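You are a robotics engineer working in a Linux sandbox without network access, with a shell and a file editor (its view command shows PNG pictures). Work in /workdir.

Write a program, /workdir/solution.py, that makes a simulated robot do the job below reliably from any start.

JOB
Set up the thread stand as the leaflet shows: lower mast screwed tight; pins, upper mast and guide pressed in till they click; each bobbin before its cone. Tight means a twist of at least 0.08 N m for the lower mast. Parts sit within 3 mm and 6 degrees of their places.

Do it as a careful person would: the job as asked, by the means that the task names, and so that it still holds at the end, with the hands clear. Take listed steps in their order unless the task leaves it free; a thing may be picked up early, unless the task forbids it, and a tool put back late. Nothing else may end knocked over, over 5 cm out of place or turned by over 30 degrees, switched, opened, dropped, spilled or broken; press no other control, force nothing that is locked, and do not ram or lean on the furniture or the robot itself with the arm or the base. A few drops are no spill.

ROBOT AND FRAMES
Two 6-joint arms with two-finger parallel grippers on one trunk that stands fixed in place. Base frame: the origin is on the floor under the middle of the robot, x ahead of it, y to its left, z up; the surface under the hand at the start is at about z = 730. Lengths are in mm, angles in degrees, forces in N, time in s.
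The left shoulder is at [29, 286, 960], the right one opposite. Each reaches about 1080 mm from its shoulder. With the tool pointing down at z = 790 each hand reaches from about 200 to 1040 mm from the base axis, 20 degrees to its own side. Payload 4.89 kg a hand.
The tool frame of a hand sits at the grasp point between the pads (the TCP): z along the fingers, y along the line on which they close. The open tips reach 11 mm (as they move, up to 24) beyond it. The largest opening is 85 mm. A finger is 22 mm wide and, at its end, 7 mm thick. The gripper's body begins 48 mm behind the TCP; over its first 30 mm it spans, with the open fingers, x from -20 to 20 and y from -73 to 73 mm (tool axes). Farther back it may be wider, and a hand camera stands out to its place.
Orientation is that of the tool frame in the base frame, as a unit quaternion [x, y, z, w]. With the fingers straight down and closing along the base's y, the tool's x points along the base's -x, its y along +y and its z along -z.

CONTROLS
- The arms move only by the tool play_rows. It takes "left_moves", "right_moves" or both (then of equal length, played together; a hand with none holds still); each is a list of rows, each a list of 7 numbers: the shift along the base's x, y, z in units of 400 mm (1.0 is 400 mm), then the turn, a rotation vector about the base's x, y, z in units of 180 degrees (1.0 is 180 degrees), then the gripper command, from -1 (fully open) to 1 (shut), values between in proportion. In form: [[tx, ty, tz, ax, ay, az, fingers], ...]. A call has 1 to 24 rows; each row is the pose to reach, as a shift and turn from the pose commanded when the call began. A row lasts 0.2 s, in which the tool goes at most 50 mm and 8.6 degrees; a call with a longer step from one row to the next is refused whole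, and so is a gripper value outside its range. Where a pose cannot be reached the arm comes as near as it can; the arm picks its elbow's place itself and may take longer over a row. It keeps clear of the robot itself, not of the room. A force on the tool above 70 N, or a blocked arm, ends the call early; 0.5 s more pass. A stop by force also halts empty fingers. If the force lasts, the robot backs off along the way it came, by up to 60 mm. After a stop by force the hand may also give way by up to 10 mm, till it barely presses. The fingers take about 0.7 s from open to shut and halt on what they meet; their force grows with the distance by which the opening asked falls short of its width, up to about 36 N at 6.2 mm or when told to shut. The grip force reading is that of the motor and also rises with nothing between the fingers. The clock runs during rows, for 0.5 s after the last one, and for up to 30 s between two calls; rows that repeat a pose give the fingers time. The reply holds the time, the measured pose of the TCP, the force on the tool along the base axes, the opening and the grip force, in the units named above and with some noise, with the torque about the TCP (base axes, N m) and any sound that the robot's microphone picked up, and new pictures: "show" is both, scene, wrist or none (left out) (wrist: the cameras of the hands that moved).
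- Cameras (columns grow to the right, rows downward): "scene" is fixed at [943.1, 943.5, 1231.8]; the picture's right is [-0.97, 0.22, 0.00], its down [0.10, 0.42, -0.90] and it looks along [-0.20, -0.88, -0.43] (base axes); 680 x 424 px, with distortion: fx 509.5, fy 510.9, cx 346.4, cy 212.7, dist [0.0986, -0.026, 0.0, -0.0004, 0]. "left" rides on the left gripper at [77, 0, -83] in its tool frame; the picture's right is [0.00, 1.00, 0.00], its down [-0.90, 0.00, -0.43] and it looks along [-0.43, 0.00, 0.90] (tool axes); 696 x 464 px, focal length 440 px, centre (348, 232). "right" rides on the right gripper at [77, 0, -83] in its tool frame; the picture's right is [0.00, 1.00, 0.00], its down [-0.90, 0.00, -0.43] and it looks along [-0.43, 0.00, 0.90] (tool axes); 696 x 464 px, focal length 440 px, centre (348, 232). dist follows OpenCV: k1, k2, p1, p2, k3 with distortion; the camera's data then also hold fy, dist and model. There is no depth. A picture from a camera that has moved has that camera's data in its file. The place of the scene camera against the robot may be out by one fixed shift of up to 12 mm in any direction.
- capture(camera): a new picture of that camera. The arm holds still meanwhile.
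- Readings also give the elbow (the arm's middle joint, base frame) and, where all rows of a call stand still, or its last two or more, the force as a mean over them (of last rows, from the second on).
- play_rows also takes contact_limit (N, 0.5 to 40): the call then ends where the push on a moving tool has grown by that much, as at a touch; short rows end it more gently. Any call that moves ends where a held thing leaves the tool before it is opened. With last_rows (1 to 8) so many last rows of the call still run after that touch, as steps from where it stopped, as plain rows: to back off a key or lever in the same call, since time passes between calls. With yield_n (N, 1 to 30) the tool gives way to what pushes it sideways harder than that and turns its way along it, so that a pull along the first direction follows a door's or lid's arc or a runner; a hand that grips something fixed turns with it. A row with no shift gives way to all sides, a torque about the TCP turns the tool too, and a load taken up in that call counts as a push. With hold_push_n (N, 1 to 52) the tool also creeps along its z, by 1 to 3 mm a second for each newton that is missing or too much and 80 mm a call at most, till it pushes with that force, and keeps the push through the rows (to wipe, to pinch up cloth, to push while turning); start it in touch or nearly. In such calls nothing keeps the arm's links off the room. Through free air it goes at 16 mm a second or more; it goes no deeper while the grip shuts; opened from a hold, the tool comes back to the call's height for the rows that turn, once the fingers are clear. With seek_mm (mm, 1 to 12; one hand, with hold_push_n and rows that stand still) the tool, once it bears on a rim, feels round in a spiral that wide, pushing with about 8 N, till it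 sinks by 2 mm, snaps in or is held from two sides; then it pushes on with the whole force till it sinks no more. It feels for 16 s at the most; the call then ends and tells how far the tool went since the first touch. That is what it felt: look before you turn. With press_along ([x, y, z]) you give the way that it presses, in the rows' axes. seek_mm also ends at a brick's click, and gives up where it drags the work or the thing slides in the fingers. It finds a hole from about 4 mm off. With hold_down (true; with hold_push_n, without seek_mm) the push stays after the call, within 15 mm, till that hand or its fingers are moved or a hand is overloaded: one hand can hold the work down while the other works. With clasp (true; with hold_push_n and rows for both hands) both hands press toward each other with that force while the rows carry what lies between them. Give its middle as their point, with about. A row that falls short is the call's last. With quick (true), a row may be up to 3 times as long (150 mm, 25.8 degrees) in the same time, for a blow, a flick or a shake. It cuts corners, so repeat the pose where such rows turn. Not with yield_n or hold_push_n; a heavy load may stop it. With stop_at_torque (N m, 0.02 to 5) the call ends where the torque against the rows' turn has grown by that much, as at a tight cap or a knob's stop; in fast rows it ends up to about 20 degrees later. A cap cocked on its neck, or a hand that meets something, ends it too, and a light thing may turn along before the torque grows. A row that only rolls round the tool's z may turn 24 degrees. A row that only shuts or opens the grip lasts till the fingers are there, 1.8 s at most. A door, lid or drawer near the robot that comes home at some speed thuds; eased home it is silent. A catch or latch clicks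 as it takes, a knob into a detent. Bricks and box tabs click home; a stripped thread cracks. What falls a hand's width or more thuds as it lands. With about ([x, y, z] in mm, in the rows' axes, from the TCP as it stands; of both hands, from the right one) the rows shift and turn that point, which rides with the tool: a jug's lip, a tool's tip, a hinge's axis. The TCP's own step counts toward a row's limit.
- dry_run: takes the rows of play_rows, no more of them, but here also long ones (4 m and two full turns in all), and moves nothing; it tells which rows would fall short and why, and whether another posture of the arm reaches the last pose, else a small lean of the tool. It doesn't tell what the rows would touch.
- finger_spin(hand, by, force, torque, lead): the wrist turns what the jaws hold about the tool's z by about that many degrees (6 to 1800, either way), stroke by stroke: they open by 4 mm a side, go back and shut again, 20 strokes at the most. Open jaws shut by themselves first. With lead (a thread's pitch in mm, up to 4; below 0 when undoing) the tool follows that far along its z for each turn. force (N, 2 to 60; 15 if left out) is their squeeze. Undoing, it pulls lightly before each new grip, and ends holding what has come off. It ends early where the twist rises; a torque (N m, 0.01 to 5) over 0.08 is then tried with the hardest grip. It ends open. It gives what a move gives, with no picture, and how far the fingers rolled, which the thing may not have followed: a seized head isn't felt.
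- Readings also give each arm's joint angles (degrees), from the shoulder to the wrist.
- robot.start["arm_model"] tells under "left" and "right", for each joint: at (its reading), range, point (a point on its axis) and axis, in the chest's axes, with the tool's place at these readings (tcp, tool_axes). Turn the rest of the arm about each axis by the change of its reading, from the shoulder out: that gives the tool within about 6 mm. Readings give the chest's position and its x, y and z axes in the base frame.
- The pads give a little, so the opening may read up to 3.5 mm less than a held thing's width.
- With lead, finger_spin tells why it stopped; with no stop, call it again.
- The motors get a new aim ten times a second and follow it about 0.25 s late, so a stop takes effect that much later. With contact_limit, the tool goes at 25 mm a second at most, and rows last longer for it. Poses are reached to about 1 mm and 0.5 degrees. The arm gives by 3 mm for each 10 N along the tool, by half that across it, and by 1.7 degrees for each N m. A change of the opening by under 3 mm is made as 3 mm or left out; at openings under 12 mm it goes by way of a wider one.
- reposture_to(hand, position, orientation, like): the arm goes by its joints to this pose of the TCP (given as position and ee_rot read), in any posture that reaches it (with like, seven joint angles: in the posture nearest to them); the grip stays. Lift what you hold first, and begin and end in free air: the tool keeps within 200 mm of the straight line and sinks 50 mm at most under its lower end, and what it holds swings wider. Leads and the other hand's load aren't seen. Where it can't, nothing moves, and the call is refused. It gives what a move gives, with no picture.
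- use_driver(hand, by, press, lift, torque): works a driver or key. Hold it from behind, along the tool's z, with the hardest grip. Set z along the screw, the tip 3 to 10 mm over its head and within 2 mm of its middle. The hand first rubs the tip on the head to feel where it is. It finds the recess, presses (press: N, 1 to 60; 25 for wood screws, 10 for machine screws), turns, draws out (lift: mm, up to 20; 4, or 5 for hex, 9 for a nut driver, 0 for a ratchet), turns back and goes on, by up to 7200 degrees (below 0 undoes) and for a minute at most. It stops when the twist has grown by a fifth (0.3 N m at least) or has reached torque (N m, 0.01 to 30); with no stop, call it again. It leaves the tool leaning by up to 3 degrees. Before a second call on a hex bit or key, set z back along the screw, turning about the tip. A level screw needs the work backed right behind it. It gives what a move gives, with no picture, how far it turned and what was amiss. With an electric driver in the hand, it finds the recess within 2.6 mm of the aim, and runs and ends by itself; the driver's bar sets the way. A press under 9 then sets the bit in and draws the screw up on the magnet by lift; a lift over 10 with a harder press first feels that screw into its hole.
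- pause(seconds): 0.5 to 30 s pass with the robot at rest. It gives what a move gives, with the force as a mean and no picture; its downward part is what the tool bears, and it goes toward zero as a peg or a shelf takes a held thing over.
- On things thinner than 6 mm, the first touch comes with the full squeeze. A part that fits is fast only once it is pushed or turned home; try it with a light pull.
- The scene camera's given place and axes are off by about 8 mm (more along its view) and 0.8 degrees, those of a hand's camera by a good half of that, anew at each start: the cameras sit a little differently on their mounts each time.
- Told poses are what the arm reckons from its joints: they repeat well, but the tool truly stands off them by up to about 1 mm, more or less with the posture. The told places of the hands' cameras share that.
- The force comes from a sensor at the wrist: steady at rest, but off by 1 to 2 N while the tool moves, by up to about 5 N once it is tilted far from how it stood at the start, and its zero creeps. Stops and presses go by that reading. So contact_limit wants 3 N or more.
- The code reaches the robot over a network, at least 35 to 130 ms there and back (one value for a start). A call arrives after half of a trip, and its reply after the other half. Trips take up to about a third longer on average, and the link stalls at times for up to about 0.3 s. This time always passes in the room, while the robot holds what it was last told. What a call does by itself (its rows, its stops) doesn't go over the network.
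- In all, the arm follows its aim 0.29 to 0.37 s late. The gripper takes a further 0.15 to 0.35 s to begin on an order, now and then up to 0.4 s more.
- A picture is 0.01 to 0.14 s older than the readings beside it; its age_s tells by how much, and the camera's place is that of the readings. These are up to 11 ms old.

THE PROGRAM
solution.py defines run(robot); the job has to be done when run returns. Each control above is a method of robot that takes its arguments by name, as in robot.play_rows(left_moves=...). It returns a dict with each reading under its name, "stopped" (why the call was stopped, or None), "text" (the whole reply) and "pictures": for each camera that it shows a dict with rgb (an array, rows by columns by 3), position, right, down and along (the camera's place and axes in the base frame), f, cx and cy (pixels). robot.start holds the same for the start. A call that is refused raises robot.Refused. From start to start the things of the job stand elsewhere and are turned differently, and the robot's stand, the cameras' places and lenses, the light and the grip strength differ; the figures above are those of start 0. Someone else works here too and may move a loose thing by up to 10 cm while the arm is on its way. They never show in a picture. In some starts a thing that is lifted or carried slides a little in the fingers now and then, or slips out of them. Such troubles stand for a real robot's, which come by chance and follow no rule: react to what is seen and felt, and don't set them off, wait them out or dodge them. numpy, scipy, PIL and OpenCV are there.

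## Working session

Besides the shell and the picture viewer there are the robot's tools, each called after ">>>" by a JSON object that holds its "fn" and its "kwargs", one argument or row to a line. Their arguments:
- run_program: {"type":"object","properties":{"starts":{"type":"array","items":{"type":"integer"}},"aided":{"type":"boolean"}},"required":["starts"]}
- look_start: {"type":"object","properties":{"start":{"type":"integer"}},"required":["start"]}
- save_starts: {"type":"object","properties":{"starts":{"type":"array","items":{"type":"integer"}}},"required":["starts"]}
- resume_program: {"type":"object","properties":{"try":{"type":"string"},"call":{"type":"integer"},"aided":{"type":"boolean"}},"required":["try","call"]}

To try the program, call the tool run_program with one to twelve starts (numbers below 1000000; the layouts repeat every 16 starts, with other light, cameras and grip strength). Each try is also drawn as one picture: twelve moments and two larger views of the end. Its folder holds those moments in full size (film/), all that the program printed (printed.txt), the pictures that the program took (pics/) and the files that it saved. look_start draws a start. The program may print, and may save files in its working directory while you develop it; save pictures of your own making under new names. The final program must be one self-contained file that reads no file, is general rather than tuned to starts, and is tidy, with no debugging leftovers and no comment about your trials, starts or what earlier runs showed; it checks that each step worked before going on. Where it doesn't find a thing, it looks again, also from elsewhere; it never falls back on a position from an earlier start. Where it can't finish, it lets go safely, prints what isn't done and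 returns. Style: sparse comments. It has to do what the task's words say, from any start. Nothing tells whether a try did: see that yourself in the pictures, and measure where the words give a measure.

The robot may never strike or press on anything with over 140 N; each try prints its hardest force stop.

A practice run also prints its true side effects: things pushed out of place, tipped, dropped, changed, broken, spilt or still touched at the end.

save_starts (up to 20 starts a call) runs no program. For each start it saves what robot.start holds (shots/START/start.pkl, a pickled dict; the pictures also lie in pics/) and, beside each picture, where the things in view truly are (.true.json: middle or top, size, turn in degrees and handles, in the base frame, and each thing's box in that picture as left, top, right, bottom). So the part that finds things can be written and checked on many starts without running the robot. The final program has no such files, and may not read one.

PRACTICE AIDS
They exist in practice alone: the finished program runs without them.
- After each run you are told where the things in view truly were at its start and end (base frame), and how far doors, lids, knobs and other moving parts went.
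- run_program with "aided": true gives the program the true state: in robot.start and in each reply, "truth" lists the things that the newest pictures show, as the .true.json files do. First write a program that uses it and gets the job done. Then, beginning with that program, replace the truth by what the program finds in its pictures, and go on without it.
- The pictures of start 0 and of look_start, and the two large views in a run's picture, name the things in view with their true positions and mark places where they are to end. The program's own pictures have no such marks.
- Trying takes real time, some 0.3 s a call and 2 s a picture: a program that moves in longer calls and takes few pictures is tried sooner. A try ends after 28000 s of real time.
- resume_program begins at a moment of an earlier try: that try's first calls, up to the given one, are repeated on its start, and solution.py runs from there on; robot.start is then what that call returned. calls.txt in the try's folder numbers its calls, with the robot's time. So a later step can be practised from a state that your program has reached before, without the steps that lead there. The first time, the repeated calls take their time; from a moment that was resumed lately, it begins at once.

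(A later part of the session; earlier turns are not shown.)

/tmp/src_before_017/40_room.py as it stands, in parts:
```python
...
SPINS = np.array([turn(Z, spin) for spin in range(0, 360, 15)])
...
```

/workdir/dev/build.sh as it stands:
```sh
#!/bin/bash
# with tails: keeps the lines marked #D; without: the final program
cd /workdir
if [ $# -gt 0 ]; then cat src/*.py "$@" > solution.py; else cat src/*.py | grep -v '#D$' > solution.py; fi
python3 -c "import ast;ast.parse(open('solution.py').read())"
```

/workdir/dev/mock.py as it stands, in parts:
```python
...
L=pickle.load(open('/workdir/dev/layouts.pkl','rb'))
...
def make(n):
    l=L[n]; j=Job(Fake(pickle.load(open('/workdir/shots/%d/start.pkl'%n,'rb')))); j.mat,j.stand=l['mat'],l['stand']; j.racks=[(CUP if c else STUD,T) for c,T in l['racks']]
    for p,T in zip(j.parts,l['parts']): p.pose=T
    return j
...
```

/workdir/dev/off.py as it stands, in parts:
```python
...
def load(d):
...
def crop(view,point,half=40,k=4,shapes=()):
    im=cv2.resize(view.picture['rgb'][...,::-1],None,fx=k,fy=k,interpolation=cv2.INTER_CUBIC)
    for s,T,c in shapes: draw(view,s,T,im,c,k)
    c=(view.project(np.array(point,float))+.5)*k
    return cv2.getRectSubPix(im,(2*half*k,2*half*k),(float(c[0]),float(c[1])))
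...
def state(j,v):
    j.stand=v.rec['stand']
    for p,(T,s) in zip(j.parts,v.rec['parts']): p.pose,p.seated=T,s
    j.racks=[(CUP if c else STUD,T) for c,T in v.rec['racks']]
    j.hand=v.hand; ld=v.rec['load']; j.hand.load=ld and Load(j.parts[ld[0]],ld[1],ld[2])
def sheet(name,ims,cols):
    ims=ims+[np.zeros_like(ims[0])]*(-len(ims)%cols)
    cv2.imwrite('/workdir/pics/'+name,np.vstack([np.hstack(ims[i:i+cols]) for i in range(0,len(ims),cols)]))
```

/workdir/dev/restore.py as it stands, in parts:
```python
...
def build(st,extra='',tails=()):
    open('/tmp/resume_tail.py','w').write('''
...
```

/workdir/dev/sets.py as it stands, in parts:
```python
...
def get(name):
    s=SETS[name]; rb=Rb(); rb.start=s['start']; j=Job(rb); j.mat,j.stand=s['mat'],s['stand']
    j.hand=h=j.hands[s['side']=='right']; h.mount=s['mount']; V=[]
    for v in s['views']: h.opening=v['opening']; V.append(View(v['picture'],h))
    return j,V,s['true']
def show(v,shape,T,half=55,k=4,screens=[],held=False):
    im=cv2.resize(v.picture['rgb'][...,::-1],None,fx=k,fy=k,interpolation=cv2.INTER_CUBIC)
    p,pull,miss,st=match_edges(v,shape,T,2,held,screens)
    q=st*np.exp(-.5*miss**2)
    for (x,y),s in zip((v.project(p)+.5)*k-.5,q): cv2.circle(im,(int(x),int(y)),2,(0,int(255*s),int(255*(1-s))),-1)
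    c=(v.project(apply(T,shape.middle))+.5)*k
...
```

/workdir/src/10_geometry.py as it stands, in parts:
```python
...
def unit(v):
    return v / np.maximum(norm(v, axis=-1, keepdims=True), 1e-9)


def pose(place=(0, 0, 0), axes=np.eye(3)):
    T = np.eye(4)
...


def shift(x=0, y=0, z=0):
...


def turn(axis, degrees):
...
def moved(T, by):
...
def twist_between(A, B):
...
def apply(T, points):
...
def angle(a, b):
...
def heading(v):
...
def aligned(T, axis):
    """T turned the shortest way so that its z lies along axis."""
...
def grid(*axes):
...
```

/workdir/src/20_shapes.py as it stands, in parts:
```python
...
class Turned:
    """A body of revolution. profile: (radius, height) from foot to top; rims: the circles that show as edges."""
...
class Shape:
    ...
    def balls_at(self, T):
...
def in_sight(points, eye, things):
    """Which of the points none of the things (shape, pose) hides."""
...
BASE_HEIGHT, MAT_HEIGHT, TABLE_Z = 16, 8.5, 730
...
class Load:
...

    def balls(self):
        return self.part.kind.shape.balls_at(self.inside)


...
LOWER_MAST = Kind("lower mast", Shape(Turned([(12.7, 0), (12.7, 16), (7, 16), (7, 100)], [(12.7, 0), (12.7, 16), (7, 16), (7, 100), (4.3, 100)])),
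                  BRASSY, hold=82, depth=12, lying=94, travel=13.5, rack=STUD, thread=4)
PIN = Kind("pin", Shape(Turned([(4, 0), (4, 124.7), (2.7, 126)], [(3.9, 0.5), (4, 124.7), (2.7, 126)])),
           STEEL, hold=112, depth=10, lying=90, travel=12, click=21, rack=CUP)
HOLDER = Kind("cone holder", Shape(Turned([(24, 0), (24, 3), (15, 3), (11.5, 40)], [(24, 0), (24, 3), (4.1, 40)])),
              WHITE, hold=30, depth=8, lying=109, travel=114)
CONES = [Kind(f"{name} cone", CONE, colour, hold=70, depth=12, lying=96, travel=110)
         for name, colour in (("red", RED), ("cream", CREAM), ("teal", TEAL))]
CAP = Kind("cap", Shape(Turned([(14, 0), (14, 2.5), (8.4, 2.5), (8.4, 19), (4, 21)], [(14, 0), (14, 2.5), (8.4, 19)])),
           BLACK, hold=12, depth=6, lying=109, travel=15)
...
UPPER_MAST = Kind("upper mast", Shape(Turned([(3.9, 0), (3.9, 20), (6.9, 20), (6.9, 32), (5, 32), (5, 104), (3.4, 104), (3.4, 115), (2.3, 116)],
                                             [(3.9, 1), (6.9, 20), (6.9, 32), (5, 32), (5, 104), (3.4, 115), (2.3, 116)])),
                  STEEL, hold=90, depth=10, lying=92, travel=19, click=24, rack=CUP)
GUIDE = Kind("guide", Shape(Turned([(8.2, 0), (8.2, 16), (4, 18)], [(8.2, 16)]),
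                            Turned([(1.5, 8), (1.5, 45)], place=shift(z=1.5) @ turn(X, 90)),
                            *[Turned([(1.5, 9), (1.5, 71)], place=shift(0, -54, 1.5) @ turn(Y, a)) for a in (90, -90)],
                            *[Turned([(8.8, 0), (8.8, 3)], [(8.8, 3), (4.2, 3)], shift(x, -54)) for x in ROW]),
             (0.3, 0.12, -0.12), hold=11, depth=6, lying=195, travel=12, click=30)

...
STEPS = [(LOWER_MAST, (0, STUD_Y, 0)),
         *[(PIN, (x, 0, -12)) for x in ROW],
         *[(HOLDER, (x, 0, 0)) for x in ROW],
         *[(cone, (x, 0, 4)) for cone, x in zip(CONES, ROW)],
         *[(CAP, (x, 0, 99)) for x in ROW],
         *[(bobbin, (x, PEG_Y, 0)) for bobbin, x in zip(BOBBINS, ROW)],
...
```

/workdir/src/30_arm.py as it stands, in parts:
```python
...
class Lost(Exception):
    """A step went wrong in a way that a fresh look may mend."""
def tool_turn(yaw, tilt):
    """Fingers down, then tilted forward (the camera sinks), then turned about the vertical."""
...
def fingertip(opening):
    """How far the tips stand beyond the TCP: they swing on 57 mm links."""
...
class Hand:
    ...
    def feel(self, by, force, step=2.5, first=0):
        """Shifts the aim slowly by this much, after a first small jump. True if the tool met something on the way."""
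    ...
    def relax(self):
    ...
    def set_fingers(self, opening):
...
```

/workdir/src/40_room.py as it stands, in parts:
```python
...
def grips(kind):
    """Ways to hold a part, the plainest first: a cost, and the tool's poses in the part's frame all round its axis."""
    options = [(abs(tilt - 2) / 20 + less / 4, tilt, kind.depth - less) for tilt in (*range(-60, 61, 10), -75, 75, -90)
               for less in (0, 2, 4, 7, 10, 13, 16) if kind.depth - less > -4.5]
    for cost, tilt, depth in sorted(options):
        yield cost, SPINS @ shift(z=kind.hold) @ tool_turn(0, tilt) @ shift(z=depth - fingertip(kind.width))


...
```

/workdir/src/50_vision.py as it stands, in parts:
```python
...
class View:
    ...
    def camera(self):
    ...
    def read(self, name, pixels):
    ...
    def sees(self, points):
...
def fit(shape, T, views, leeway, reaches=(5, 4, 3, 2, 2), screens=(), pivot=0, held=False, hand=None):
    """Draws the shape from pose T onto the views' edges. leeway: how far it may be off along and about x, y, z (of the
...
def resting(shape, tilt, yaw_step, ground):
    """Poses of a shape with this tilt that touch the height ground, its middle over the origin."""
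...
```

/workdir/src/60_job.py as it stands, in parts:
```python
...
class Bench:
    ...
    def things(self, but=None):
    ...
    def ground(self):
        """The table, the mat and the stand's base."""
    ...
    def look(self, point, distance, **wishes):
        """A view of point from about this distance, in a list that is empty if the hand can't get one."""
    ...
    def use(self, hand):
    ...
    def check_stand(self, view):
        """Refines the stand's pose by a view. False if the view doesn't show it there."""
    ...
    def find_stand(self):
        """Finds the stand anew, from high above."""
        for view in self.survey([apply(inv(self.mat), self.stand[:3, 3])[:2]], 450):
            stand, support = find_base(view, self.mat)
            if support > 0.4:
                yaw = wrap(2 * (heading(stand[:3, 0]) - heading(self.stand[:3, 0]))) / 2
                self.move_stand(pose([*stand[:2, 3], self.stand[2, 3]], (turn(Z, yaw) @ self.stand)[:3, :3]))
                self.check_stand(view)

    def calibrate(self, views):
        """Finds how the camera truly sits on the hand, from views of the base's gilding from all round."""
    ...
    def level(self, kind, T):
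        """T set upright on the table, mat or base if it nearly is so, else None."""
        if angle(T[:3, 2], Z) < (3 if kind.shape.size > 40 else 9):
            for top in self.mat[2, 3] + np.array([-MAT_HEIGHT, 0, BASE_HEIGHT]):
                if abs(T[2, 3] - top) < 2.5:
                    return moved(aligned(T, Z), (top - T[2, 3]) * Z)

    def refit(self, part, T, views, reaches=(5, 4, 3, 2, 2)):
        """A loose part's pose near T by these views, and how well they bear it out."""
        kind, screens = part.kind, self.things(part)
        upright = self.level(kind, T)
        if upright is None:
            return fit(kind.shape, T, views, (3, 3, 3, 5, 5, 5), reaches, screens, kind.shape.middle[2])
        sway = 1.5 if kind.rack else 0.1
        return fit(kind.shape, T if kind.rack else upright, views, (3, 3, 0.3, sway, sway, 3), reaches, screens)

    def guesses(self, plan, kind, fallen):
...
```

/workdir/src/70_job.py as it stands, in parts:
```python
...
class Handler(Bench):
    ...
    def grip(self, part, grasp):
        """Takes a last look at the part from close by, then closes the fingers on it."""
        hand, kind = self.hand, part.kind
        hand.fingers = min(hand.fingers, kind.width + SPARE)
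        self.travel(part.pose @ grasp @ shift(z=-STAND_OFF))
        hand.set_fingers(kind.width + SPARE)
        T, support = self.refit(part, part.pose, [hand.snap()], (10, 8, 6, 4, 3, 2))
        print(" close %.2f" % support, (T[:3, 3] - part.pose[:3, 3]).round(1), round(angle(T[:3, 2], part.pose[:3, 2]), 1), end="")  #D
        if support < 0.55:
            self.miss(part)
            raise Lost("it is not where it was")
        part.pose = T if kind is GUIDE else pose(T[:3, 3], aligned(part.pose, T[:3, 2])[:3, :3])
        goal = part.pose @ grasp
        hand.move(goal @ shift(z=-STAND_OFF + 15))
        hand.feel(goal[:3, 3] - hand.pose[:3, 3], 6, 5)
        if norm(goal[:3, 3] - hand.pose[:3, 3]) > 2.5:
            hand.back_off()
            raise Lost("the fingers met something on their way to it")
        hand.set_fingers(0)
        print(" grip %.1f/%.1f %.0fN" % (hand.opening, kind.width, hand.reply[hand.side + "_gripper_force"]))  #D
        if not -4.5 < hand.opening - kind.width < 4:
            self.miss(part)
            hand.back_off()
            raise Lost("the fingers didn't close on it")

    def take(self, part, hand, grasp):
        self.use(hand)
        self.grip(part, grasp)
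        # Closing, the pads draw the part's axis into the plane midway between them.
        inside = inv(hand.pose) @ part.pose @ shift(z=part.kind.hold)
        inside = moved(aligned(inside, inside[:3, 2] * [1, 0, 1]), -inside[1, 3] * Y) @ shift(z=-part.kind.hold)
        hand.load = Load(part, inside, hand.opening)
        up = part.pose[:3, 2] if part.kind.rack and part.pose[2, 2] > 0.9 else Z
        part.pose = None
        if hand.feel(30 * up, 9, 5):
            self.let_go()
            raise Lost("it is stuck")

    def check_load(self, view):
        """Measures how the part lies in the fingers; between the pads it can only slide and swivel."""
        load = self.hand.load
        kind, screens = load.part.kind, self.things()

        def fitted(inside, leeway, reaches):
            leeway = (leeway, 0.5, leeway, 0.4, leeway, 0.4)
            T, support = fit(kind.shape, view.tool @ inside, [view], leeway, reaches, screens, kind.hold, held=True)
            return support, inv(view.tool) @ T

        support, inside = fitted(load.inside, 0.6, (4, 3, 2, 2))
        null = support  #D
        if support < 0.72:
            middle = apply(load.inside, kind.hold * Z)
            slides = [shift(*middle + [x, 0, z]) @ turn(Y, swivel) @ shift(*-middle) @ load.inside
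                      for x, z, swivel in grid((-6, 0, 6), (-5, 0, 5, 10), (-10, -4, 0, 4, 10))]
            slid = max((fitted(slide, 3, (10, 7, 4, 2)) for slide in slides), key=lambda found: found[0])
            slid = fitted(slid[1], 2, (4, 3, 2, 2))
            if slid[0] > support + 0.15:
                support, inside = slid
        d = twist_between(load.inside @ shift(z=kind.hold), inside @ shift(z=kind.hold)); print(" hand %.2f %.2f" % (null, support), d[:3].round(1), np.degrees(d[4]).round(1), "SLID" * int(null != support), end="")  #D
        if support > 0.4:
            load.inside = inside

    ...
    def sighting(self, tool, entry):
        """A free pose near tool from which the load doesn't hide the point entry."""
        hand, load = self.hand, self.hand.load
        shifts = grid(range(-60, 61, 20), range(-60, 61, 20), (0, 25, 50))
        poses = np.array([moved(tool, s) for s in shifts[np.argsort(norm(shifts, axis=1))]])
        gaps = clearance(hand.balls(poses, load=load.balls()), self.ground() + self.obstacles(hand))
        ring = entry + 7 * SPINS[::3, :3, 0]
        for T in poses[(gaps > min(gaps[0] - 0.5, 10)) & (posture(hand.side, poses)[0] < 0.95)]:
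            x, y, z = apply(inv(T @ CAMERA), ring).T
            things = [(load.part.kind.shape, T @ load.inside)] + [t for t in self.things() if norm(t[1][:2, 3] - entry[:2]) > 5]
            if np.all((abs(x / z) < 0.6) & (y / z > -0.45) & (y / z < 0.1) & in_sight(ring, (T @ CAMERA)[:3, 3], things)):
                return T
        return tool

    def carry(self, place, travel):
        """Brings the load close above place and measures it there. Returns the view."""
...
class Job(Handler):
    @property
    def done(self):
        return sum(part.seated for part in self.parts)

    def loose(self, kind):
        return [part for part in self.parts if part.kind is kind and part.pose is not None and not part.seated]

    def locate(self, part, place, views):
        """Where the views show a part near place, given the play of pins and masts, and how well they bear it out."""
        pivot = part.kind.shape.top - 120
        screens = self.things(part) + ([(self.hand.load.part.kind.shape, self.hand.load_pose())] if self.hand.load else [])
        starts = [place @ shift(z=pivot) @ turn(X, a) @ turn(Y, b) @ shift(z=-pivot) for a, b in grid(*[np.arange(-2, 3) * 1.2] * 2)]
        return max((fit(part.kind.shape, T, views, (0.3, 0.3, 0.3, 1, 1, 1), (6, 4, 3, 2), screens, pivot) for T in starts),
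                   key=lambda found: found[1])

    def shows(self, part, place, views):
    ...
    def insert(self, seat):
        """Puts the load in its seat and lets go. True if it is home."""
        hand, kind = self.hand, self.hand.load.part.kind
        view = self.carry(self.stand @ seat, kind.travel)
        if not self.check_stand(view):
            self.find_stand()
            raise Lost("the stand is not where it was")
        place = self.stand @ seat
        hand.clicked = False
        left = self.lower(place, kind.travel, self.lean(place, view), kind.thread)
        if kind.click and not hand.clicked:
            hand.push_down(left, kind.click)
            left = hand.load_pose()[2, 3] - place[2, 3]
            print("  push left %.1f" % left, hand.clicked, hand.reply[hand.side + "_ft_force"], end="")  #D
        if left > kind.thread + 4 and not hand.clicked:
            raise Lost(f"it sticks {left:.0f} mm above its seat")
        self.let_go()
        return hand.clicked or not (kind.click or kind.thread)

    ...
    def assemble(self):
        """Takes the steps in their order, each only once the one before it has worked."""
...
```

View /workdir/pics/a.png

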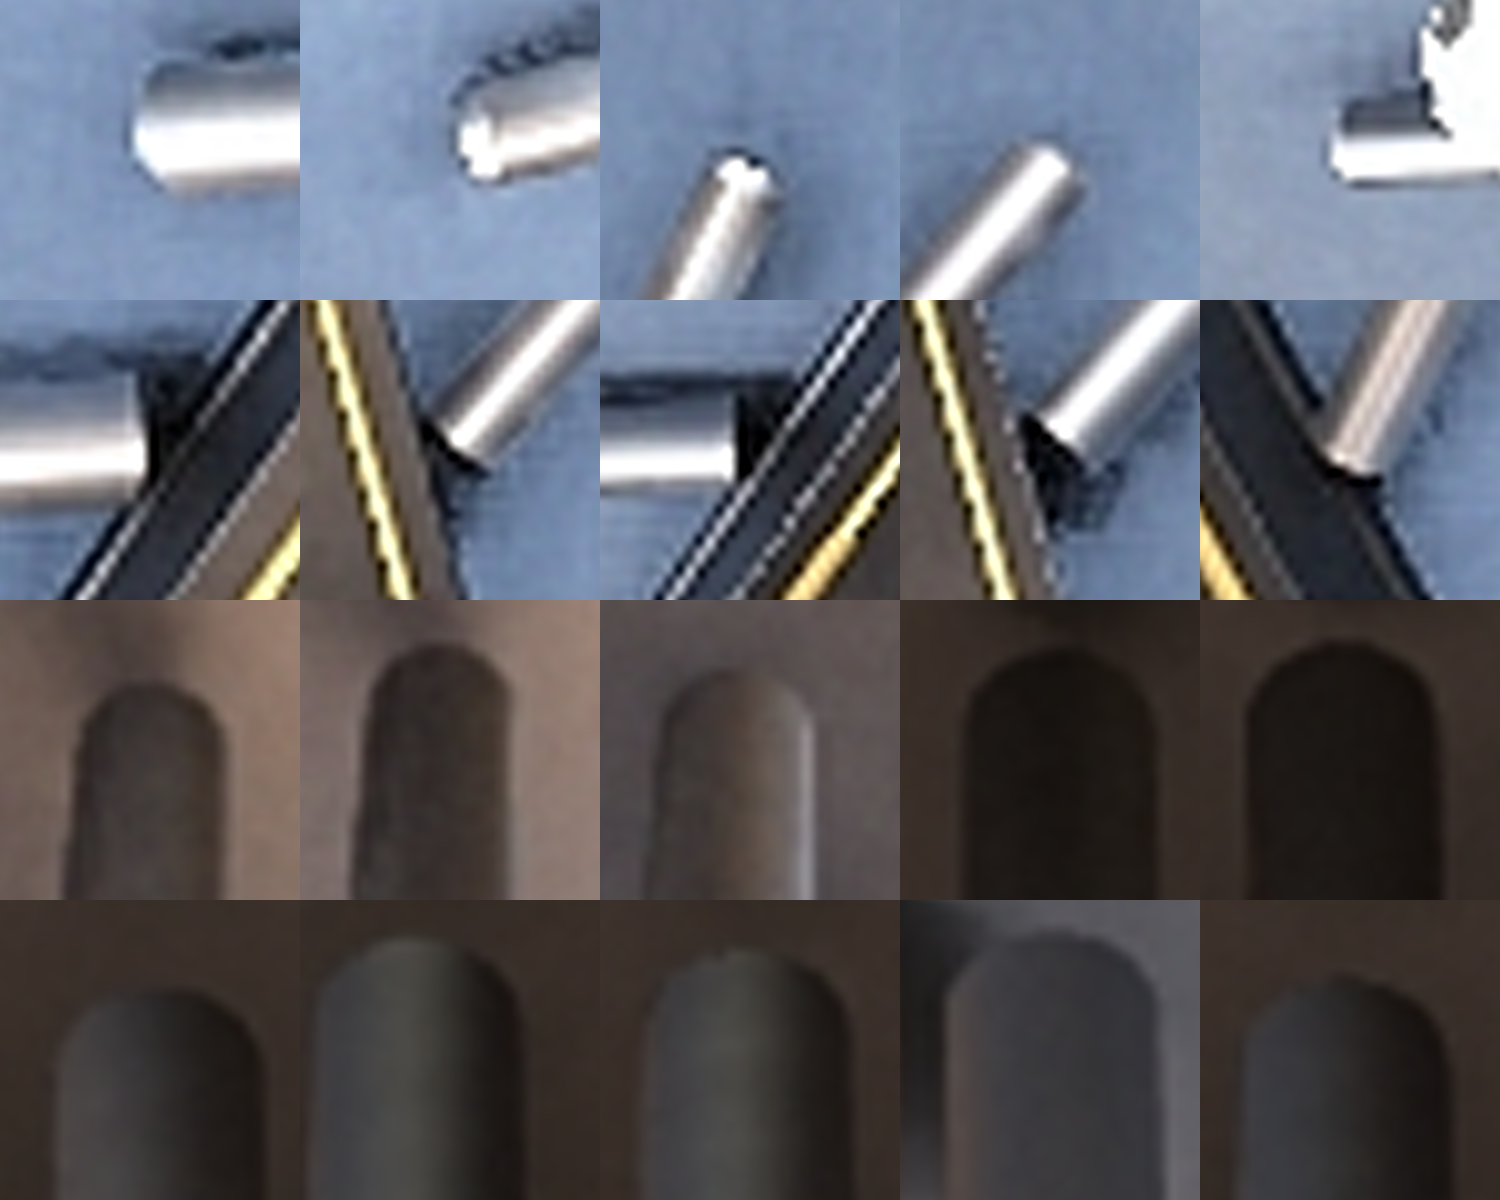

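```bash
cd /workdir && python3 - <<'E'
def sub(f,a,b):
    s=open(f).read(); assert s.count(a)==1,(f,a,s.count(a)); open(f,'w').write(s.replace(a,b))
sub('src/40_room.py','''    options = [(abs(tilt - 2) / 20 + less / 4, tilt, kind.depth - less) for tilt in (*range(-60, 61, 10), -75, 75, -90)
               for less in (0, 2, 4, 7, 10, 13, 16) if kind.depth - less > -4.5]
    for cost, tilt, depth in sorted(options):
        yield cost, SPINS @ shift(z=kind.hold) @ tool_turn(0, tilt) @ shift(z=depth - fingertip(kind.width))
''','''    options = [(abs(tilt - 2) / 20 + less / 4 + lower / 12, tilt, kind.depth - less, kind.hold - lower)
               for tilt in (*range(-60, 61, 10), -75, 75, -90) for less in (0, 2, 4, 7, 10, 12, 14, 16) if kind.depth - less > -4.5
               for lower in ((0, 22, 44) if kind.rack and abs(tilt) > 55 else (0,))]
    for cost, tilt, depth, hold in sorted(options):
        yield cost, SPINS @ shift(z=hold) @ tool_turn(0, tilt) @ shift(z=depth - fingertip(kind.width))
''')
sub('src/20_shapes.py','''    def balls(self):
        return self.part.kind.shape.balls_at(self.inside)
''','''    @property
    def hold(self):
        """The height on the part's axis that is nearest to the pads."""
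        return apply(inv(self.inside), 14 * Z)[2]

    def balls(self):
        return self.part.kind.shape.balls_at(self.inside)
''')
sub('src/70_job.py','''        # Closing, the pads draw the part's axis into the plane midway between them.
        inside = inv(hand.pose) @ part.pose @ shift(z=part.kind.hold)
        inside = moved(aligned(inside, inside[:3, 2] * [1, 0, 1]), -inside[1, 3] * Y) @ shift(z=-part.kind.hold)
        hand.load = Load(part, inside, hand.opening)
''','''        hand.load = load = Load(part, inv(hand.pose) @ part.pose, hand.opening)
        # Closing, the pads have drawn the part's axis into the plane midway between them.
        middle = load.inside @ shift(z=load.hold)
        load.inside = moved(aligned(middle, middle[:3, 2] * [1, 0, 1]), -middle[1, 3] * Y) @ shift(z=-load.hold)
''')
sub('src/70_job.py','screens, kind.hold, held=True)','screens, load.hold, held=True)')
sub('src/70_job.py','middle = apply(load.inside, kind.hold * Z)','middle = apply(load.inside, load.hold * Z)')
sub('src/70_job.py','''        hand.set_fingers(0)
        print(" grip''','''        if kind.rack and part.pose[2, 2] < 0.5:
            # A lying rod is held well only if the fingertips reach right down to the ground.
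            hand.feel(9 * goal[:3, 2], 4, 1.5)
            hand.relax()
        hand.set_fingers(0)
        print(" grip''')
sub('src/70_job.py','shifts = grid(range(-60, 61, 20), range(-60, 61, 20), (0, 25, 50))','shifts = grid(*[(-150, -100, -60, -40, -20, 0, 20, 40, 60, 100, 150)] * 2, (0, 25, 50))')
sub('src/70_job.py','''            self.find_stand()
            raise Lost("the stand is not where it was")
''','''            self.find_stand()
            view = self.carry(self.stand @ seat, kind.travel)
''')
sub('src/60_job.py','''                self.check_stand(view)

''','''                if self.check_stand(view):
                    return
        raise Lost("the stand is not where it was")

''')
sub('src/60_job.py','''        """T set upright on the table, mat or base if it nearly is so, else None."""
        if angle(T[:3, 2], Z) < (3 if kind.shape.size > 40 else 9):
            for top in self.mat[2, 3] + np.array([-MAT_HEIGHT, 0, BASE_HEIGHT]):
                if abs(T[2, 3] - top) < 2.5:
                    return moved(aligned(T, Z), (top - T[2, 3]) * Z)
''','''        """T set to stand or lie flat on the table, mat or base if it nearly does so, else None."""
        middle = apply(T, kind.shape.middle)
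        for tilt in (0, kind.lying):
            if abs(angle(T[:3, 2], Z) - min(tilt, 360 - tilt)) < (3 if kind.shape.size > 40 else 9):
                for top in self.mat[2, 3] + np.array([-MAT_HEIGHT, 0, BASE_HEIGHT]):
                    rest = turn(Z, heading(np.cross(Z, T[:3, 2]) if tilt and kind is not GUIDE else T[:3, 0])) @ resting(kind.shape, tilt, 360, top)[0]
                    if abs(apply(rest, kind.shape.middle)[2] - middle[2]) < 2.5:
                        return moved(rest, middle * [1, 1, 0])
''')
sub('src/60_job.py','''        upright = self.level(kind, T)
        if upright is None:
            return fit(kind.shape, T, views, (3, 3, 3, 5, 5, 5), reaches, screens, kind.shape.middle[2])
        sway = 1.5 if kind.rack else 0.1
        return fit(kind.shape, T if kind.rack else upright, views, (3, 3, 0.3, sway, sway, 3), reaches, screens)
''','''        flat = self.level(kind, T)
        if flat is None:
            return fit(kind.shape, T, views, (3, 3, 3, 5, 5, 5), reaches, screens, kind.shape.middle[2])
        if kind.rack and T[2, 2] > 0.9:
            return fit(kind.shape, T, views, (3, 3, 0.3, 1.5, 1.5, 3), reaches, screens)
        return fit(kind.shape, flat, views, (3, 3, 0.3, 0.1, 0.1, 3), reaches, screens, kind.shape.middle[2])
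''')
E
cat > /tmp/a.py <<'E'
import sys; sys.argv=sys.argv[:1]
exec(open('/workdir/dev/mock.py').read())
for k in (PIN,UPPER_MAST,LOWER_MAST,HOLDER,CAP,CONES[0],GUIDE):
    print(k.name,[(t,round(float(apply(resting(k.shape,t,360,0)[0],k.shape.middle)[2]),2)) for t in range(k.lying-3,k.lying+4)])
st=pickle.load(open('/workdir/dev/st019.pkl','rb'))
L[8]=dict(mat=st['mat'],stand=st['stand'],racks=st['racks'],parts=[T for T,_ in st['parts']])
j=make(8); j.parts[7].pose=moved(aligned(j.mat,Z),apply(j.mat,[250,-20,0])-j.mat[:3,3])
j.parts[14].pose=moved(aligned(j.mat,Z),apply(j.mat,[156,142,0])-j.mat[:3,3])
for p in j.parts: 
    F=j.level(p.kind,p.pose); print(p.kind.name,None if F is None else twist_between(p.pose,F)[:3].round(1),end=' ')
    if F is not None: p.pose=F
Job.find_stand=lambda j:None
t=time.time()
try: j.use(j.hands[0]); j.assemble()
except Lost as e: print('FAILED',e)
print(time.time()-t)
E
python3 /tmp/a.py | cut -c1-600 | grep -v "  sunk"
```

```text
Still running in the background as job /tmp/bash_jobs.1000/3f82d878bf44 (pid 5005).
```

```bash
cd /workdir && kill -- -$(cat /tmp/bash_jobs.1000/3f82d878bf44/pid); sed -i 's/^t=time.time()/TRIES=1; t=time.time()/' /tmp/a.py; timeout 300 python3 -u /tmp/a.py > /tmp/o; cut -c1-600 /tmp/o | grep -v "  sunk"
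```

```text
pin [(87, 7.67), (88, 6.45), (89, 5.22), (90, 4.0), (91, 4.95), (92, 5.9), (93, 6.85)]
upper mast [(89, 7.62), (90, 6.9), (91, 6.39), (92, 6.48), (93, 7.22), (94, 7.96), (95, 8.69)]
lower mast [(91, 12.58), (92, 12.46), (93, 12.33), (94, 12.37), (95, 13.71), (96, 15.04), (97, 16.37)]
cone holder [(106, 19.35), (107, 19.0), (108, 18.65), (109, 18.52), (110, 18.84), (111, 19.16), (112, 19.47)]
cap [(106, 11.15), (107, 10.94), (108, 10.73), (109, 10.59), (110, 10.67), (111, 10.75), (112, 10.83)]
red cone [(93, 24.56), (94, 23.7), (95, 22.83), (96, 21.96), (97, 21.08), (98, 21.56), (99, 22.04)]
guide [(192, 19.92), (193, 20.49), (194, 21.06), (195, 21.62), (196, 22.17), (197, 22.71), (198, 23.25)]
lower mast [-0.1 -0.   0.1] pin [ 0.1  0.1 -0.1] pin [-0.1 -0.  -0.1] pin [-0.  -0.   0.4] cone holder [-0.   0.  -0.3] cone holder [ 0.  -0.  -0.2] cone holder [-0.   0.  -0.3] red cone [ 0.  0. -0.] cream cone [-0.  -0.  -0.1] teal cone [ 0.  -0.   0.1] cap [-0. -0.  0.] cap None cap [ 0.   0.  -0.1] red bobbin [-0. -0.  0.] cream bobbin [ 0.  0. -0.] teal bobbin [-0.  0.  0.] upper mast [-0. -0.  1.] guide [ 0.  -0.  -0.3] plan lower mast left cost 0.5 tilt 10 tip 70.2 close 1.00 [0. 0. 0.] 0.0 grip 14.0/14.0 0N
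plan pin left cost 0.8 tilt 0 tip 102.0 close 1.00 [0. 0. 0.] 0.0 grip 8.0/8.0 0N
plan pin left cost 2.6 tilt 40 tip 104.3 close 1.00 [0. 0. 0.] 0.0 grip 8.0/8.0 0N
plan pin left cost 8.2 tilt 60 tip 92.0 close 1.00 [0. 0. 0.] 0.0 grip 8.0/8.0 0N
plan cone holder left cost 1.5 tilt 30 tip 23.1 close 1.00 [0. 0. 0.] 0.0 grip 26.4/26.4 0N
plan cone holder left cost 4.0 tilt 30 tip 24.8 close 1.00 [0. 0. 0.] 0.0 grip 26.4/26.4 0N
plan cone holder left cost 2.3 tilt 30 tip 23.1 close 1.00 [0. 0. 0.] 0.0 grip 26.4/26.4 0N
plan red cone left cost 0.1 tilt 0 tip 58.0 close 1.00 [0. 0. 0.] 0.0 grip 42.4/42.4 0N
plan cream cone left cost 1.9 tilt 30 tip 59.6 close 1.00 [0. 0. 0.] 0.0 grip 42.4/42.4 0N
plan teal cone left cost 0.5 tilt 10 tip 58.2 close 1.00 [0. 0. 0.] 0.0 grip 42.4/42.4 0N
plan cap left cost 0.5 tilt 0 tip 6.0plan cap left cost 0.5 tilt 0 tip 6.0plan cap left cost 1.0 tilt 10 tip 6.1plan cap left cost 1.7 tilt 20 tip 8.2plan cap left cost 0.5 tilt 0 tip 6.0plan cap right cost 8.8 tilt 60 tip 14.0plan cap left cost 5.1 tilt 50 tip 14.6plan cap right cost 8.7 tilt 60 tip 14.0plan cap left cost 7.4 tilt 60 tip 14.0plan cap left cost 5.0 tilt 50 tip 14.6cap: there is no way to take it
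FAILED the cap could not be fitted
167.21428418159485
```

```bash
cd /workdir && python3 - <<'E'
def sub(f,a,b):
    s=open(f).read(); assert s.count(a)==1,(f,a,s.count(a)); open(f,'w').write(s.replace(a,b))
sub('src/20_shapes.py','lying=195','lying=165')
sub('src/20_shapes.py','lying=96,','lying=97,')
sub('src/20_shapes.py','lying=94,','lying=93.5,')
sub('src/20_shapes.py','lying=92,','lying=91.4,')
sub('src/60_job.py','min(tilt, 360 - tilt)','tilt')
E
cat > /tmp/mk.py <<'E'
import sys; sys.path.insert(0,'/workdir/dev')
from restore import *
st=pickle.load(open('/workdir/dev/st019.pkl','rb'))
build(st,'''
_ALL=list(STEPS)
_asm=Job.assemble
def _test(j):
    p=j.parts[3]
    for z in (0,126):
        for yaw in (0,90,-90):
            j.look(apply(p.pose,z*Z),200,yaw=heading(p.pose[:3,2])+yaw,tilt=-28)
    j.parts[3],j.parts[1]=j.parts[1],j.parts[3]
    STEPS[:]=[_ALL[i] for i in (0,1,2,3,16,17)]
    _asm(j)
Job.assemble=_test
''')
E
python3 /tmp/mk.py
```

```text
(no output)
```

>>> {"fn": "resume_program", "kwargs": {
  "try": "019_start56",
  "call": 192,
  "aided": true
}}

```text
start 56: the program ran to its end; ended at 800 s after 148 calls; force stops 0; side effects: ts red on the floor; picture: runs/020_start56/film.png
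truly, at the start (base frame, mm): stand base middle [725.0, 53.0, 754.0], turned -135.0 degrees; cone holder middle [836.0, 199.0, 759.0], turned -135.0 degrees; red thread cone middle [682.0, -204.0, 786.0], turned -43.0 degrees; spool cap middle [498.0, -258.0, 749.0], turned 134.0 degrees; red wound bobbin middle [753.0, -138.0, 745.0], turned -179.0 degrees; cone holder middle [973.0, 225.0, 759.0], turned 108.0 degrees; cream thread cone middle [1040.0, 277.0, 786.0], turned -9.0 degrees; spool cap middle [680.0, 162.0, 749.0], turned 24.0 degrees; cream wound bobbin middle [731.0, -93.0, 745.0], turned -64.0 degrees; cone holder middle [770.0, 315.0, 756.0], turned 156.0 degrees; teal thread cone middle [908.0, 133.0, 786.0], turned 60.0 degrees; spool cap middle [437.0, -168.0, 749.0], turned -169.0 degrees; teal wound bobbin middle [824.0, -32.0, 745.0], turned -135.0 degrees; spool pin middle [1039.0, 169.0, 802.0], turned -135.0 degrees; spool pin middle [1001.0, 131.0, 802.0], turned -135.0 degrees; spool pin middle [962.0, 92.0, 802.0], turned -135.0 degrees
truly, at the end (base frame, mm): stand base middle [726.0, 52.0, 754.0], turned -135.0 degrees; cone holder middle [610.0, -133.0, 759.0], turned -165.0 degrees; red thread cone middle [-113.0, -1016.0, 23.0], turned 126.0 degrees; spool cap middle [544.0, -11.0, 752.0], turned -169.0 degrees; red wound bobbin middle [893.0, 226.0, 745.0], turned -157.0 degrees; cone holder middle [959.0, 341.0, 759.0], turned 119.0 degrees; cream thread cone middle [1040.0, 277.0, 786.0], turned -9.0 degrees; spool cap middle [808.0, 184.0, 749.0], turned 27.0 degrees; cream wound bobbin middle [735.0, -176.0, 749.0], turned -173.0 degrees; cone holder middle [575.0, -9.0, 759.0], turned 128.0 degrees; teal thread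 cone middle [908.0, 133.0, 786.0], turned 60.0 degrees; spool cap middle [700.0, 34.0, 765.0], turned -130.0 degrees; teal wound bobbin middle [837.0, -38.0, 745.0], turned -134.0 degrees; spool pin middle [726.0, 52.0, 806.0], turned -150.0 degrees; spool pin middle [782.0, 109.0, 806.0], turned -140.0 degrees; spool pin middle [669.0, -4.0, 806.0], turned -153.0 degrees
 [v0 c2] [v1 c5] [v2 c8] [v3 c10] [v4 c13] [v5 c16]plan lower mast left cost 0.5 tilt 10 tip 70.2 [v6 c18] close 0.88 [ 0.4 -0.   0. ] 0.3 grip 14.1/14.0 37N
 [v7 c24] hand 0.80 0.80 [0.  0.2 0.1] -0.0   stand 0.99 [ 0.4 -0.2 -0. ]  sunk 7.8 [ 0.5 -0.2]  left 3.7 [0.1, -0.3, 0.3] [v8 c31] close 0.88 [ 0.6 -0.3  0.3] 0.5 grip 14.1/14.0 37N
  spin 940.0 None [764.   13.6 849.5]
  spin 8.0 the twist at the wrist rose to the torque asked for [764.3  13.7 849.4]
 [v9 c40] seat 0.81 [-0.2  0.6  0.1]  OK t 578
plan pin left cost 0.8 tilt 0 tip 102.0 [v10 c42] close 0.90 [-0.3 -0.1  0. ] 0.2 grip 8.0/8.0 37N
 [v11 c48] hand 0.83 0.83 [0.1 0.1 0.1] 0.0   stand 0.96 [ 0.3 -0.6 -0.1]  sunk 5.4 [0.2 0.2]  left 6.6 [-1.0, 0.4, 0.8]  push left 0.3 True [-0.7, 0.8, 0.7] [v12 c54] seat 0.78 [-0.8  0.6 -0. ]  OK t 606
plan pin left cost 2.6 tilt 40 tip 104.3 [v13 c56] close 0.96 [ 0.2  0.3 -0. ] 0.0 grip 8.0/8.0 37N
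 [v14 c62] hand 0.82 0.82 [-0.1  0.1 -0.1] -0.1   stand 0.96 [ 0.4 -0.   0.2]  sunk 6.2 [0.3 0. ]  left 5.8 [1.0, 0.8, 5.5]  push left -0.2 True [0.6, 1.5, 23.8] [v15 c69] seat 0.79 [-0.   0.5 -0.1]  OK t 638
plan pin left cost 8.0 tilt 75 tip 90.0 [v16 c71] close 0.70 [-0.4 -0.1  0.4] 0.5 grip 8.0/8.0 37N
 [v17 c79] hand 0.90 0.90 [-0.4  0.2 -0.6] -0.2   stand 0.73 [-0.4  0.6 -0.1]  sunk 5.8 [ 0.3 -0.3]  left 6.2 [0.9, 0.9, 3.8]  push left -0.5 True [1.4, -0.2, 22.9] [v18 c86] seat 0.90 [ 1.2 -0.8  0. ]  OK t 675
plan upper mast left cost 11.9 tilt 60 tip 47.0 [v19 c89] close 0.80 [ 0.6 -0.5  0.1] 0.5 grip 9.6/10.0 37N
 [v20 c96] hand 0.79 0.79 [ 0.  -0.  -0.1] 0.0   stand 0.00 [0. 0. 0.] [v21 c98]  stand 0.91 [-0.2 -0.3 -0. ] [v22 c100] hand 0.81 0.81 [ 0.1 -0.  -0. ] -0.1   lean 0.72 [ 1.5 -2.4 -0.2]  sunk -0.4 [-0.1  0.2]  sunk 0.5 [0.2 1.7]  sunk -0.6 [ 0.2 -1.1]  sunk -0.4 [ 1.  -0.7]  sunk 1.3 [-1.1  1.2]  sunk -0.3 [ 0.1 -1.9]  sunk 1.1 [0.1 1.5]  sunk 1.2 [-1.5  0.5]  sunk -0.5 [ 1.5 -1.5]  sunk 2.3 [-0.6  2.3]  sunk -0.3 [-0.7 -1.8]  sunk -0.4 [2.8 0.4]  sunk 7.8 [-1.7  2.1]  left 11.3 [4.9, -0.9, -0.4]  push left -1.6 True [2.3, 0.1, 1.0] [v23 c131] seat 0.75 [-0.  -1.3 -0.7]  OK t 759
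plan guide left cost 0.5 tilt 10 tip 5.1 [v24 c134] close 0.73 [ 0.2  0.6 -0.2] 0.0 grip 15.7/16.4 37N
 [v25 c141] hand 0.64 0.64 [ 0.3  0.1 -0.4] 0.1   stand 0.97 [-0.2  0.2 -0. ]  lean 0.82 [-0.7  0.4  0. ]  sunk 8.5 [-0.1  0.2]  left 3.5 [0.4, 0.1, 0.2]  push left -0.3 True [-3.3, -0.1, 3.6] [v26 c147] seat 0.74 [ 0.4 -0.8  0. ]  OK t 795
real 674 s, cpu 16 s
```

```bash
cd /workdir; cat > /tmp/a.py <<'E'
exec(open('/workdir/dev/sets.py').read())
j,V,r=load('/workdir/runs/020_start56')
last={}
for i,(n,k,o) in enumerate(r['log']):
    for t in o.get('truth',[]) or []:
        if 'pin' in t['name'] or 'mast' in t['name'] or 'guide' in t['name']:
            key=t['name']+str(np.round(np.array(t['centre'])/20))
            if i>70 and key not in last: print(i,{a:b for a,b in t.items() if a!='box'})
            last[key]=t
print({t['name'] for n,k,o in r['log'] for t in o.get('truth',[]) or []})
st=pickle.load(open('/workdir/dev/st019.pkl','rb')); T=moved(st['parts'][3][0],[2.6,-.5,0])
ims=[crop(v,apply(T,(0 if i<3 else 126)*Z),25,6) for i,v in enumerate(V[:6])]
ims+=[cv2.resize(V[i].picture['rgb'][...,::-1],(450,300)) for i in (16,17,19,20)]
cv2.imwrite('pics/a.png',np.vstack([np.hstack(ims[:6]),np.hstack(ims[6:])]))
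E
python3 /tmp/a.py
```

```text
74 {'name': 'spool pin', 'centre': [650.0, -124.0, 743.0], 'size': [8.0, 8.0, 126.0], 'yaw': -10.0, 'tilt': 90, 'foot_top_z': [737.0, 749.0]}
75 {'name': 'spool pin', 'centre': [649.0, -125.0, 773.0], 'size': [8.0, 8.0, 126.0], 'yaw': -10.0, 'tilt': 90, 'foot_top_z': [767.0, 779.0]}
76 {'name': 'spool pin', 'centre': [570.0, 33.0, 875.0], 'size': [8.0, 8.0, 126.0], 'yaw': -150.0, 'tilt': 177, 'foot_top_z': [812.0, 938.0]}
77 {'name': 'spool pin', 'centre': [568.0, 35.0, 828.0], 'size': [8.0, 8.0, 126.0], 'yaw': -153.0, 'tilt': 180, 'foot_top_z': [765.0, 891.0]}
79 {'name': 'spool pin', 'centre': [669.0, -5.0, 824.0], 'size': [8.0, 8.0, 126.0], 'yaw': -153.0, 'tilt': 180, 'foot_top_z': [761.0, 887.0]}
81 {'name': 'spool pin', 'centre': [669.0, -4.0, 806.0], 'size': [8.0, 8.0, 126.0], 'yaw': -153.0, 'tilt': 180, 'foot_top_z': [743.0, 869.0]}
{'spool cap', 'red thread cone', 'spool pin', 'teal thread cone', 'teal wound bobbin', 'cream thread cone', 'cream wound bobbin', 'cone holder', 'stand base', 'red wound bobbin'}
```

View /workdir/pics/a.png

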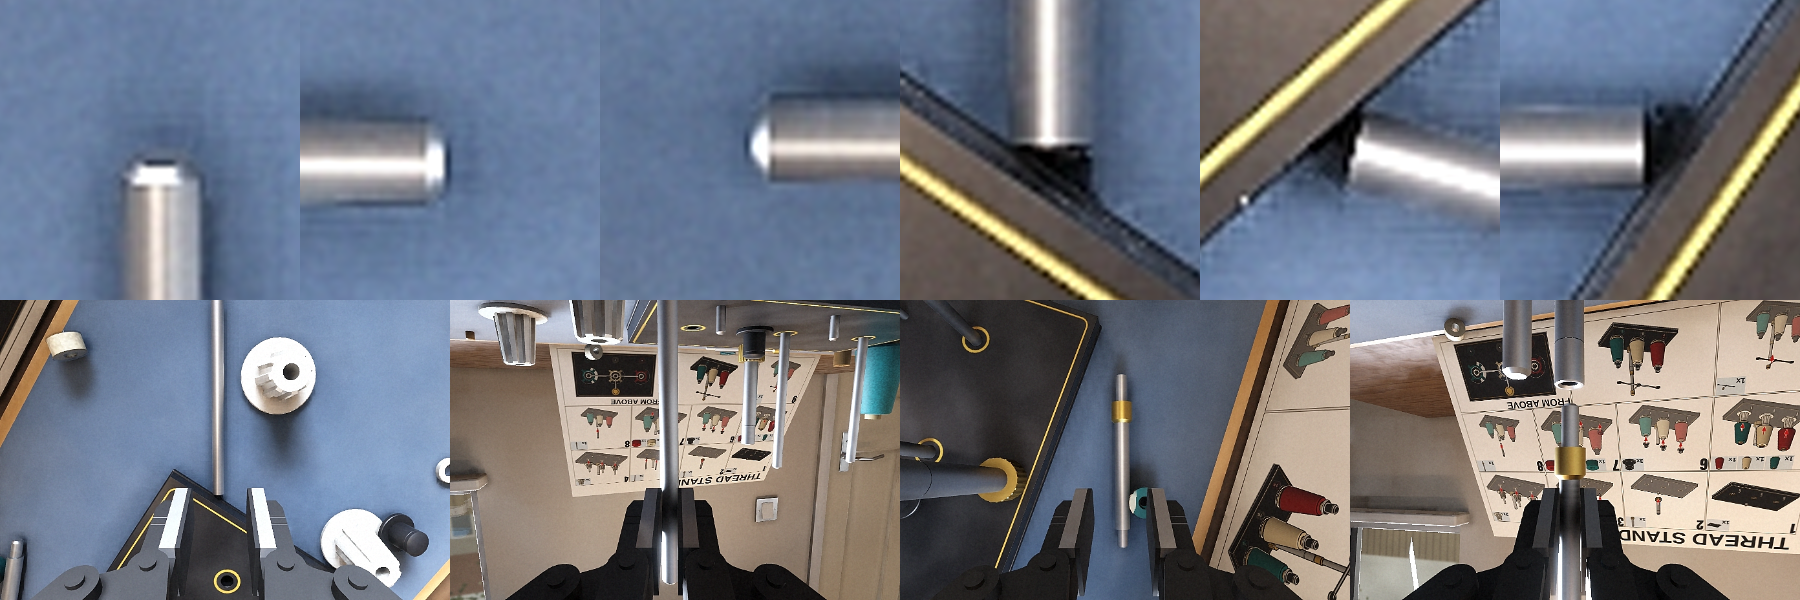

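```bash
cd /workdir && cat > /tmp/a.py <<'E'
exec(open('/workdir/dev/sets.py').read())
j,V,r=load('/workdir/runs/020_start56')
st=pickle.load(open('/workdir/dev/st019.pkl','rb')); T=j.level(PIN,st['parts'][3][0])
F=shift(z=126)@turn(X,180)
ims=[]
for ch,rt in ((124.7,2.7),(124,2.4),(124,2),(124.3,2.4)):
    sh=Shape(Turned([(4,0),(4,ch),(rt,126)],[(3.9,.3),(4,ch),(rt,126)]))
    for views in (V[:6],[V[1],V[4]],[V[2],V[5]],[V[0],V[3]],[V[16]]):
        out=[]
        for A in (T,T@F):
            R=[fit(sh,A@shift(x,0,z),views,(3,3,.3,.1,.1,3),(6,4,3,2,2),[],63) for x,z in grid((-3,0,3),(-1.5,1.5))]
            b=max(R,key=lambda r:r[1]); out.append('%.3f %s'%(b[1],apply(b[0],63*Z).round(1)))
        print(ch,rt,len(views),out)
        if ch==124 and rt==2.4 and len(views)==6: ims+=[show(v,sh,b[0],150,2) for v in views]
sheet('a.png',ims,3)
E
python3 /tmp/a.py
```

```text
124.7 2.7 6 ['0.660 [ 651.8 -124.8  742.1]', '0.706 [ 651.8 -125.   742.1]']
124.7 2.7 2 ['0.652 [ 651.6 -125.1  742.2]', '0.701 [ 651.7 -124.9  742.2]']
124.7 2.7 2 ['0.675 [ 649.2 -125.3  742.1]', '0.687 [ 651.8 -125.2  742. ]']
124.7 2.7 2 ['0.717 [ 651.8 -124.8  742.2]', '0.739 [ 651.8 -125.   742.1]']
124.7 2.7 1 ['0.743 [ 651.7 -125.5  742.1]', '0.741 [ 649.3 -125.2  742.1]']
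124 2.4 6 ['0.695 [ 651.9 -124.1  742.2]', '0.699 [ 651.7 -125.5  742.1]']
124 2.4 2 ['0.702 [ 651.9 -123.9  742.2]', '0.624 [ 652.4 -125.4  742.2]']
124 2.4 2 ['0.672 [ 649.1 -125.5  742.1]', '0.677 [ 649.5 -125.2  742. ]']
124 2.4 2 ['0.742 [ 652.  -124.1  742.2]', '0.712 [ 651.7 -125.5  742.2]']
124 2.4 1 ['0.711 [ 649.4 -124.9  742.1]', '0.779 [ 651.5 -126.   742.1]']
124 2 6 ['0.693 [ 651.9 -124.1  742.2]', '0.705 [ 651.7 -125.5  742.1]']
124 2 2 ['0.670 [ 651.9 -124.1  742.2]', '0.630 [ 652.4 -125.4  742.2]']
124 2 2 ['0.674 [ 652.  -124.2  742.1]', '0.687 [ 651.7 -125.6  742.1]']
124 2 2 ['0.746 [ 652.  -124.1  742.2]', '0.708 [ 651.7 -125.5  742.2]']
124 2 1 ['0.711 [ 649.4 -125.   742.1]', '0.779 [ 651.5 -126.   742.1]']
124.3 2.4 6 ['0.689 [ 651.9 -124.3  742.1]', '0.708 [ 651.7 -125.3  742.1]']
124.3 2.4 2 ['0.627 [ 651.8 -124.6  742.1]', '0.613 [ 652.4 -125.3  742.2]']
124.3 2.4 2 ['0.673 [ 649.1 -125.5  742.1]', '0.692 [ 651.7 -125.4  742. ]']
124.3 2.4 2 ['0.743 [ 651.9 -124.3  742.2]', '0.715 [ 651.7 -125.4  742.2]']
124.3 2.4 1 ['0.702 [ 649.3 -125.   742.1]', '0.762 [ 651.5 -126.1  742.2]']
```

```bash
cd /workdir && cat > /tmp/a.py <<'E'
exec(open('/workdir/dev/sets.py').read())
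ims=[]; allS=[]; ghost=[]
rng=np.random.default_rng(0)
for d in ('015_start1','016_start13','020_start56','018_start54'):
    j,V,r=load('/workdir/runs/'+d)
    for i,v in enumerate(V):
        if all(T is None for T,_ in v.rec['parts']): continue
        state(j,v); ld=j.hand.load
        for p in j.parts:
            if p.pose is None or p.seated: continue
            body=apply(p.pose,p.kind.shape.balls[:,:3]); eye=v.camera[:3,3]
            scr=j.things(p)+([(ld.part.kind.shape,v.tool@ld.inside)] if ld else [])
            vis=(v.sees(body)&in_sight(body,eye,scr)).mean()
            if vis<.7: continue
            F=j.level(p.kind,p.pose); F=p.pose if F is None or p.kind.rack else F
            T,s=fit(p.kind.shape,F,[v],(2,2,.5,1,1,2),(6,4,3,2,2),scr,p.kind.shape.middle[2])
            dist=norm(eye-p.pose[:3,3]); el=90-angle(eye-p.pose[:3,3],Z)
            allS.append((s,dist,el))
            if s<.62: print(d,i,p.kind.name,'%.2f dist %.0f el %.0f vis %.2f'%(s,dist,el,vis)); ims.append(show(v,p.kind.shape,T,60,2,scr))
            G=moved(F,np.r_[unit(rng.normal(size=2))*65,0])
            if v.sees(apply(G,p.kind.shape.balls[:,:3])).mean()>.7: ghost.append(fit(p.kind.shape,G,[v],(2,2,.5,1,1,2),(6,4,3,2,2),scr,p.kind.shape.middle[2])[1])
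print(len(allS),np.percentile(np.array(allS)[:,0],[1,3,10,50]),'ghost',np.percentile(ghost,[50,70,90,97]))
sheet('a.png',ims[:35],7)
E
python3 /tmp/a.py
```

```text
015_start1 22 cream cone 0.61 dist 271 el 63 vis 0.93
015_start1 62 cream cone 0.55 dist 197 el 78 vis 0.77
016_start13 64 teal bobbin 0.60 dist 309 el 32 vis 1.00
020_start56 17 upper mast 0.52 dist 402 el 9 vis 0.76
020_start56 18 upper mast 0.55 dist 360 el 9 vis 0.71
511 [0.63 0.66 0.74 0.86] ghost [0.26 0.32 0.41 0.49]
```

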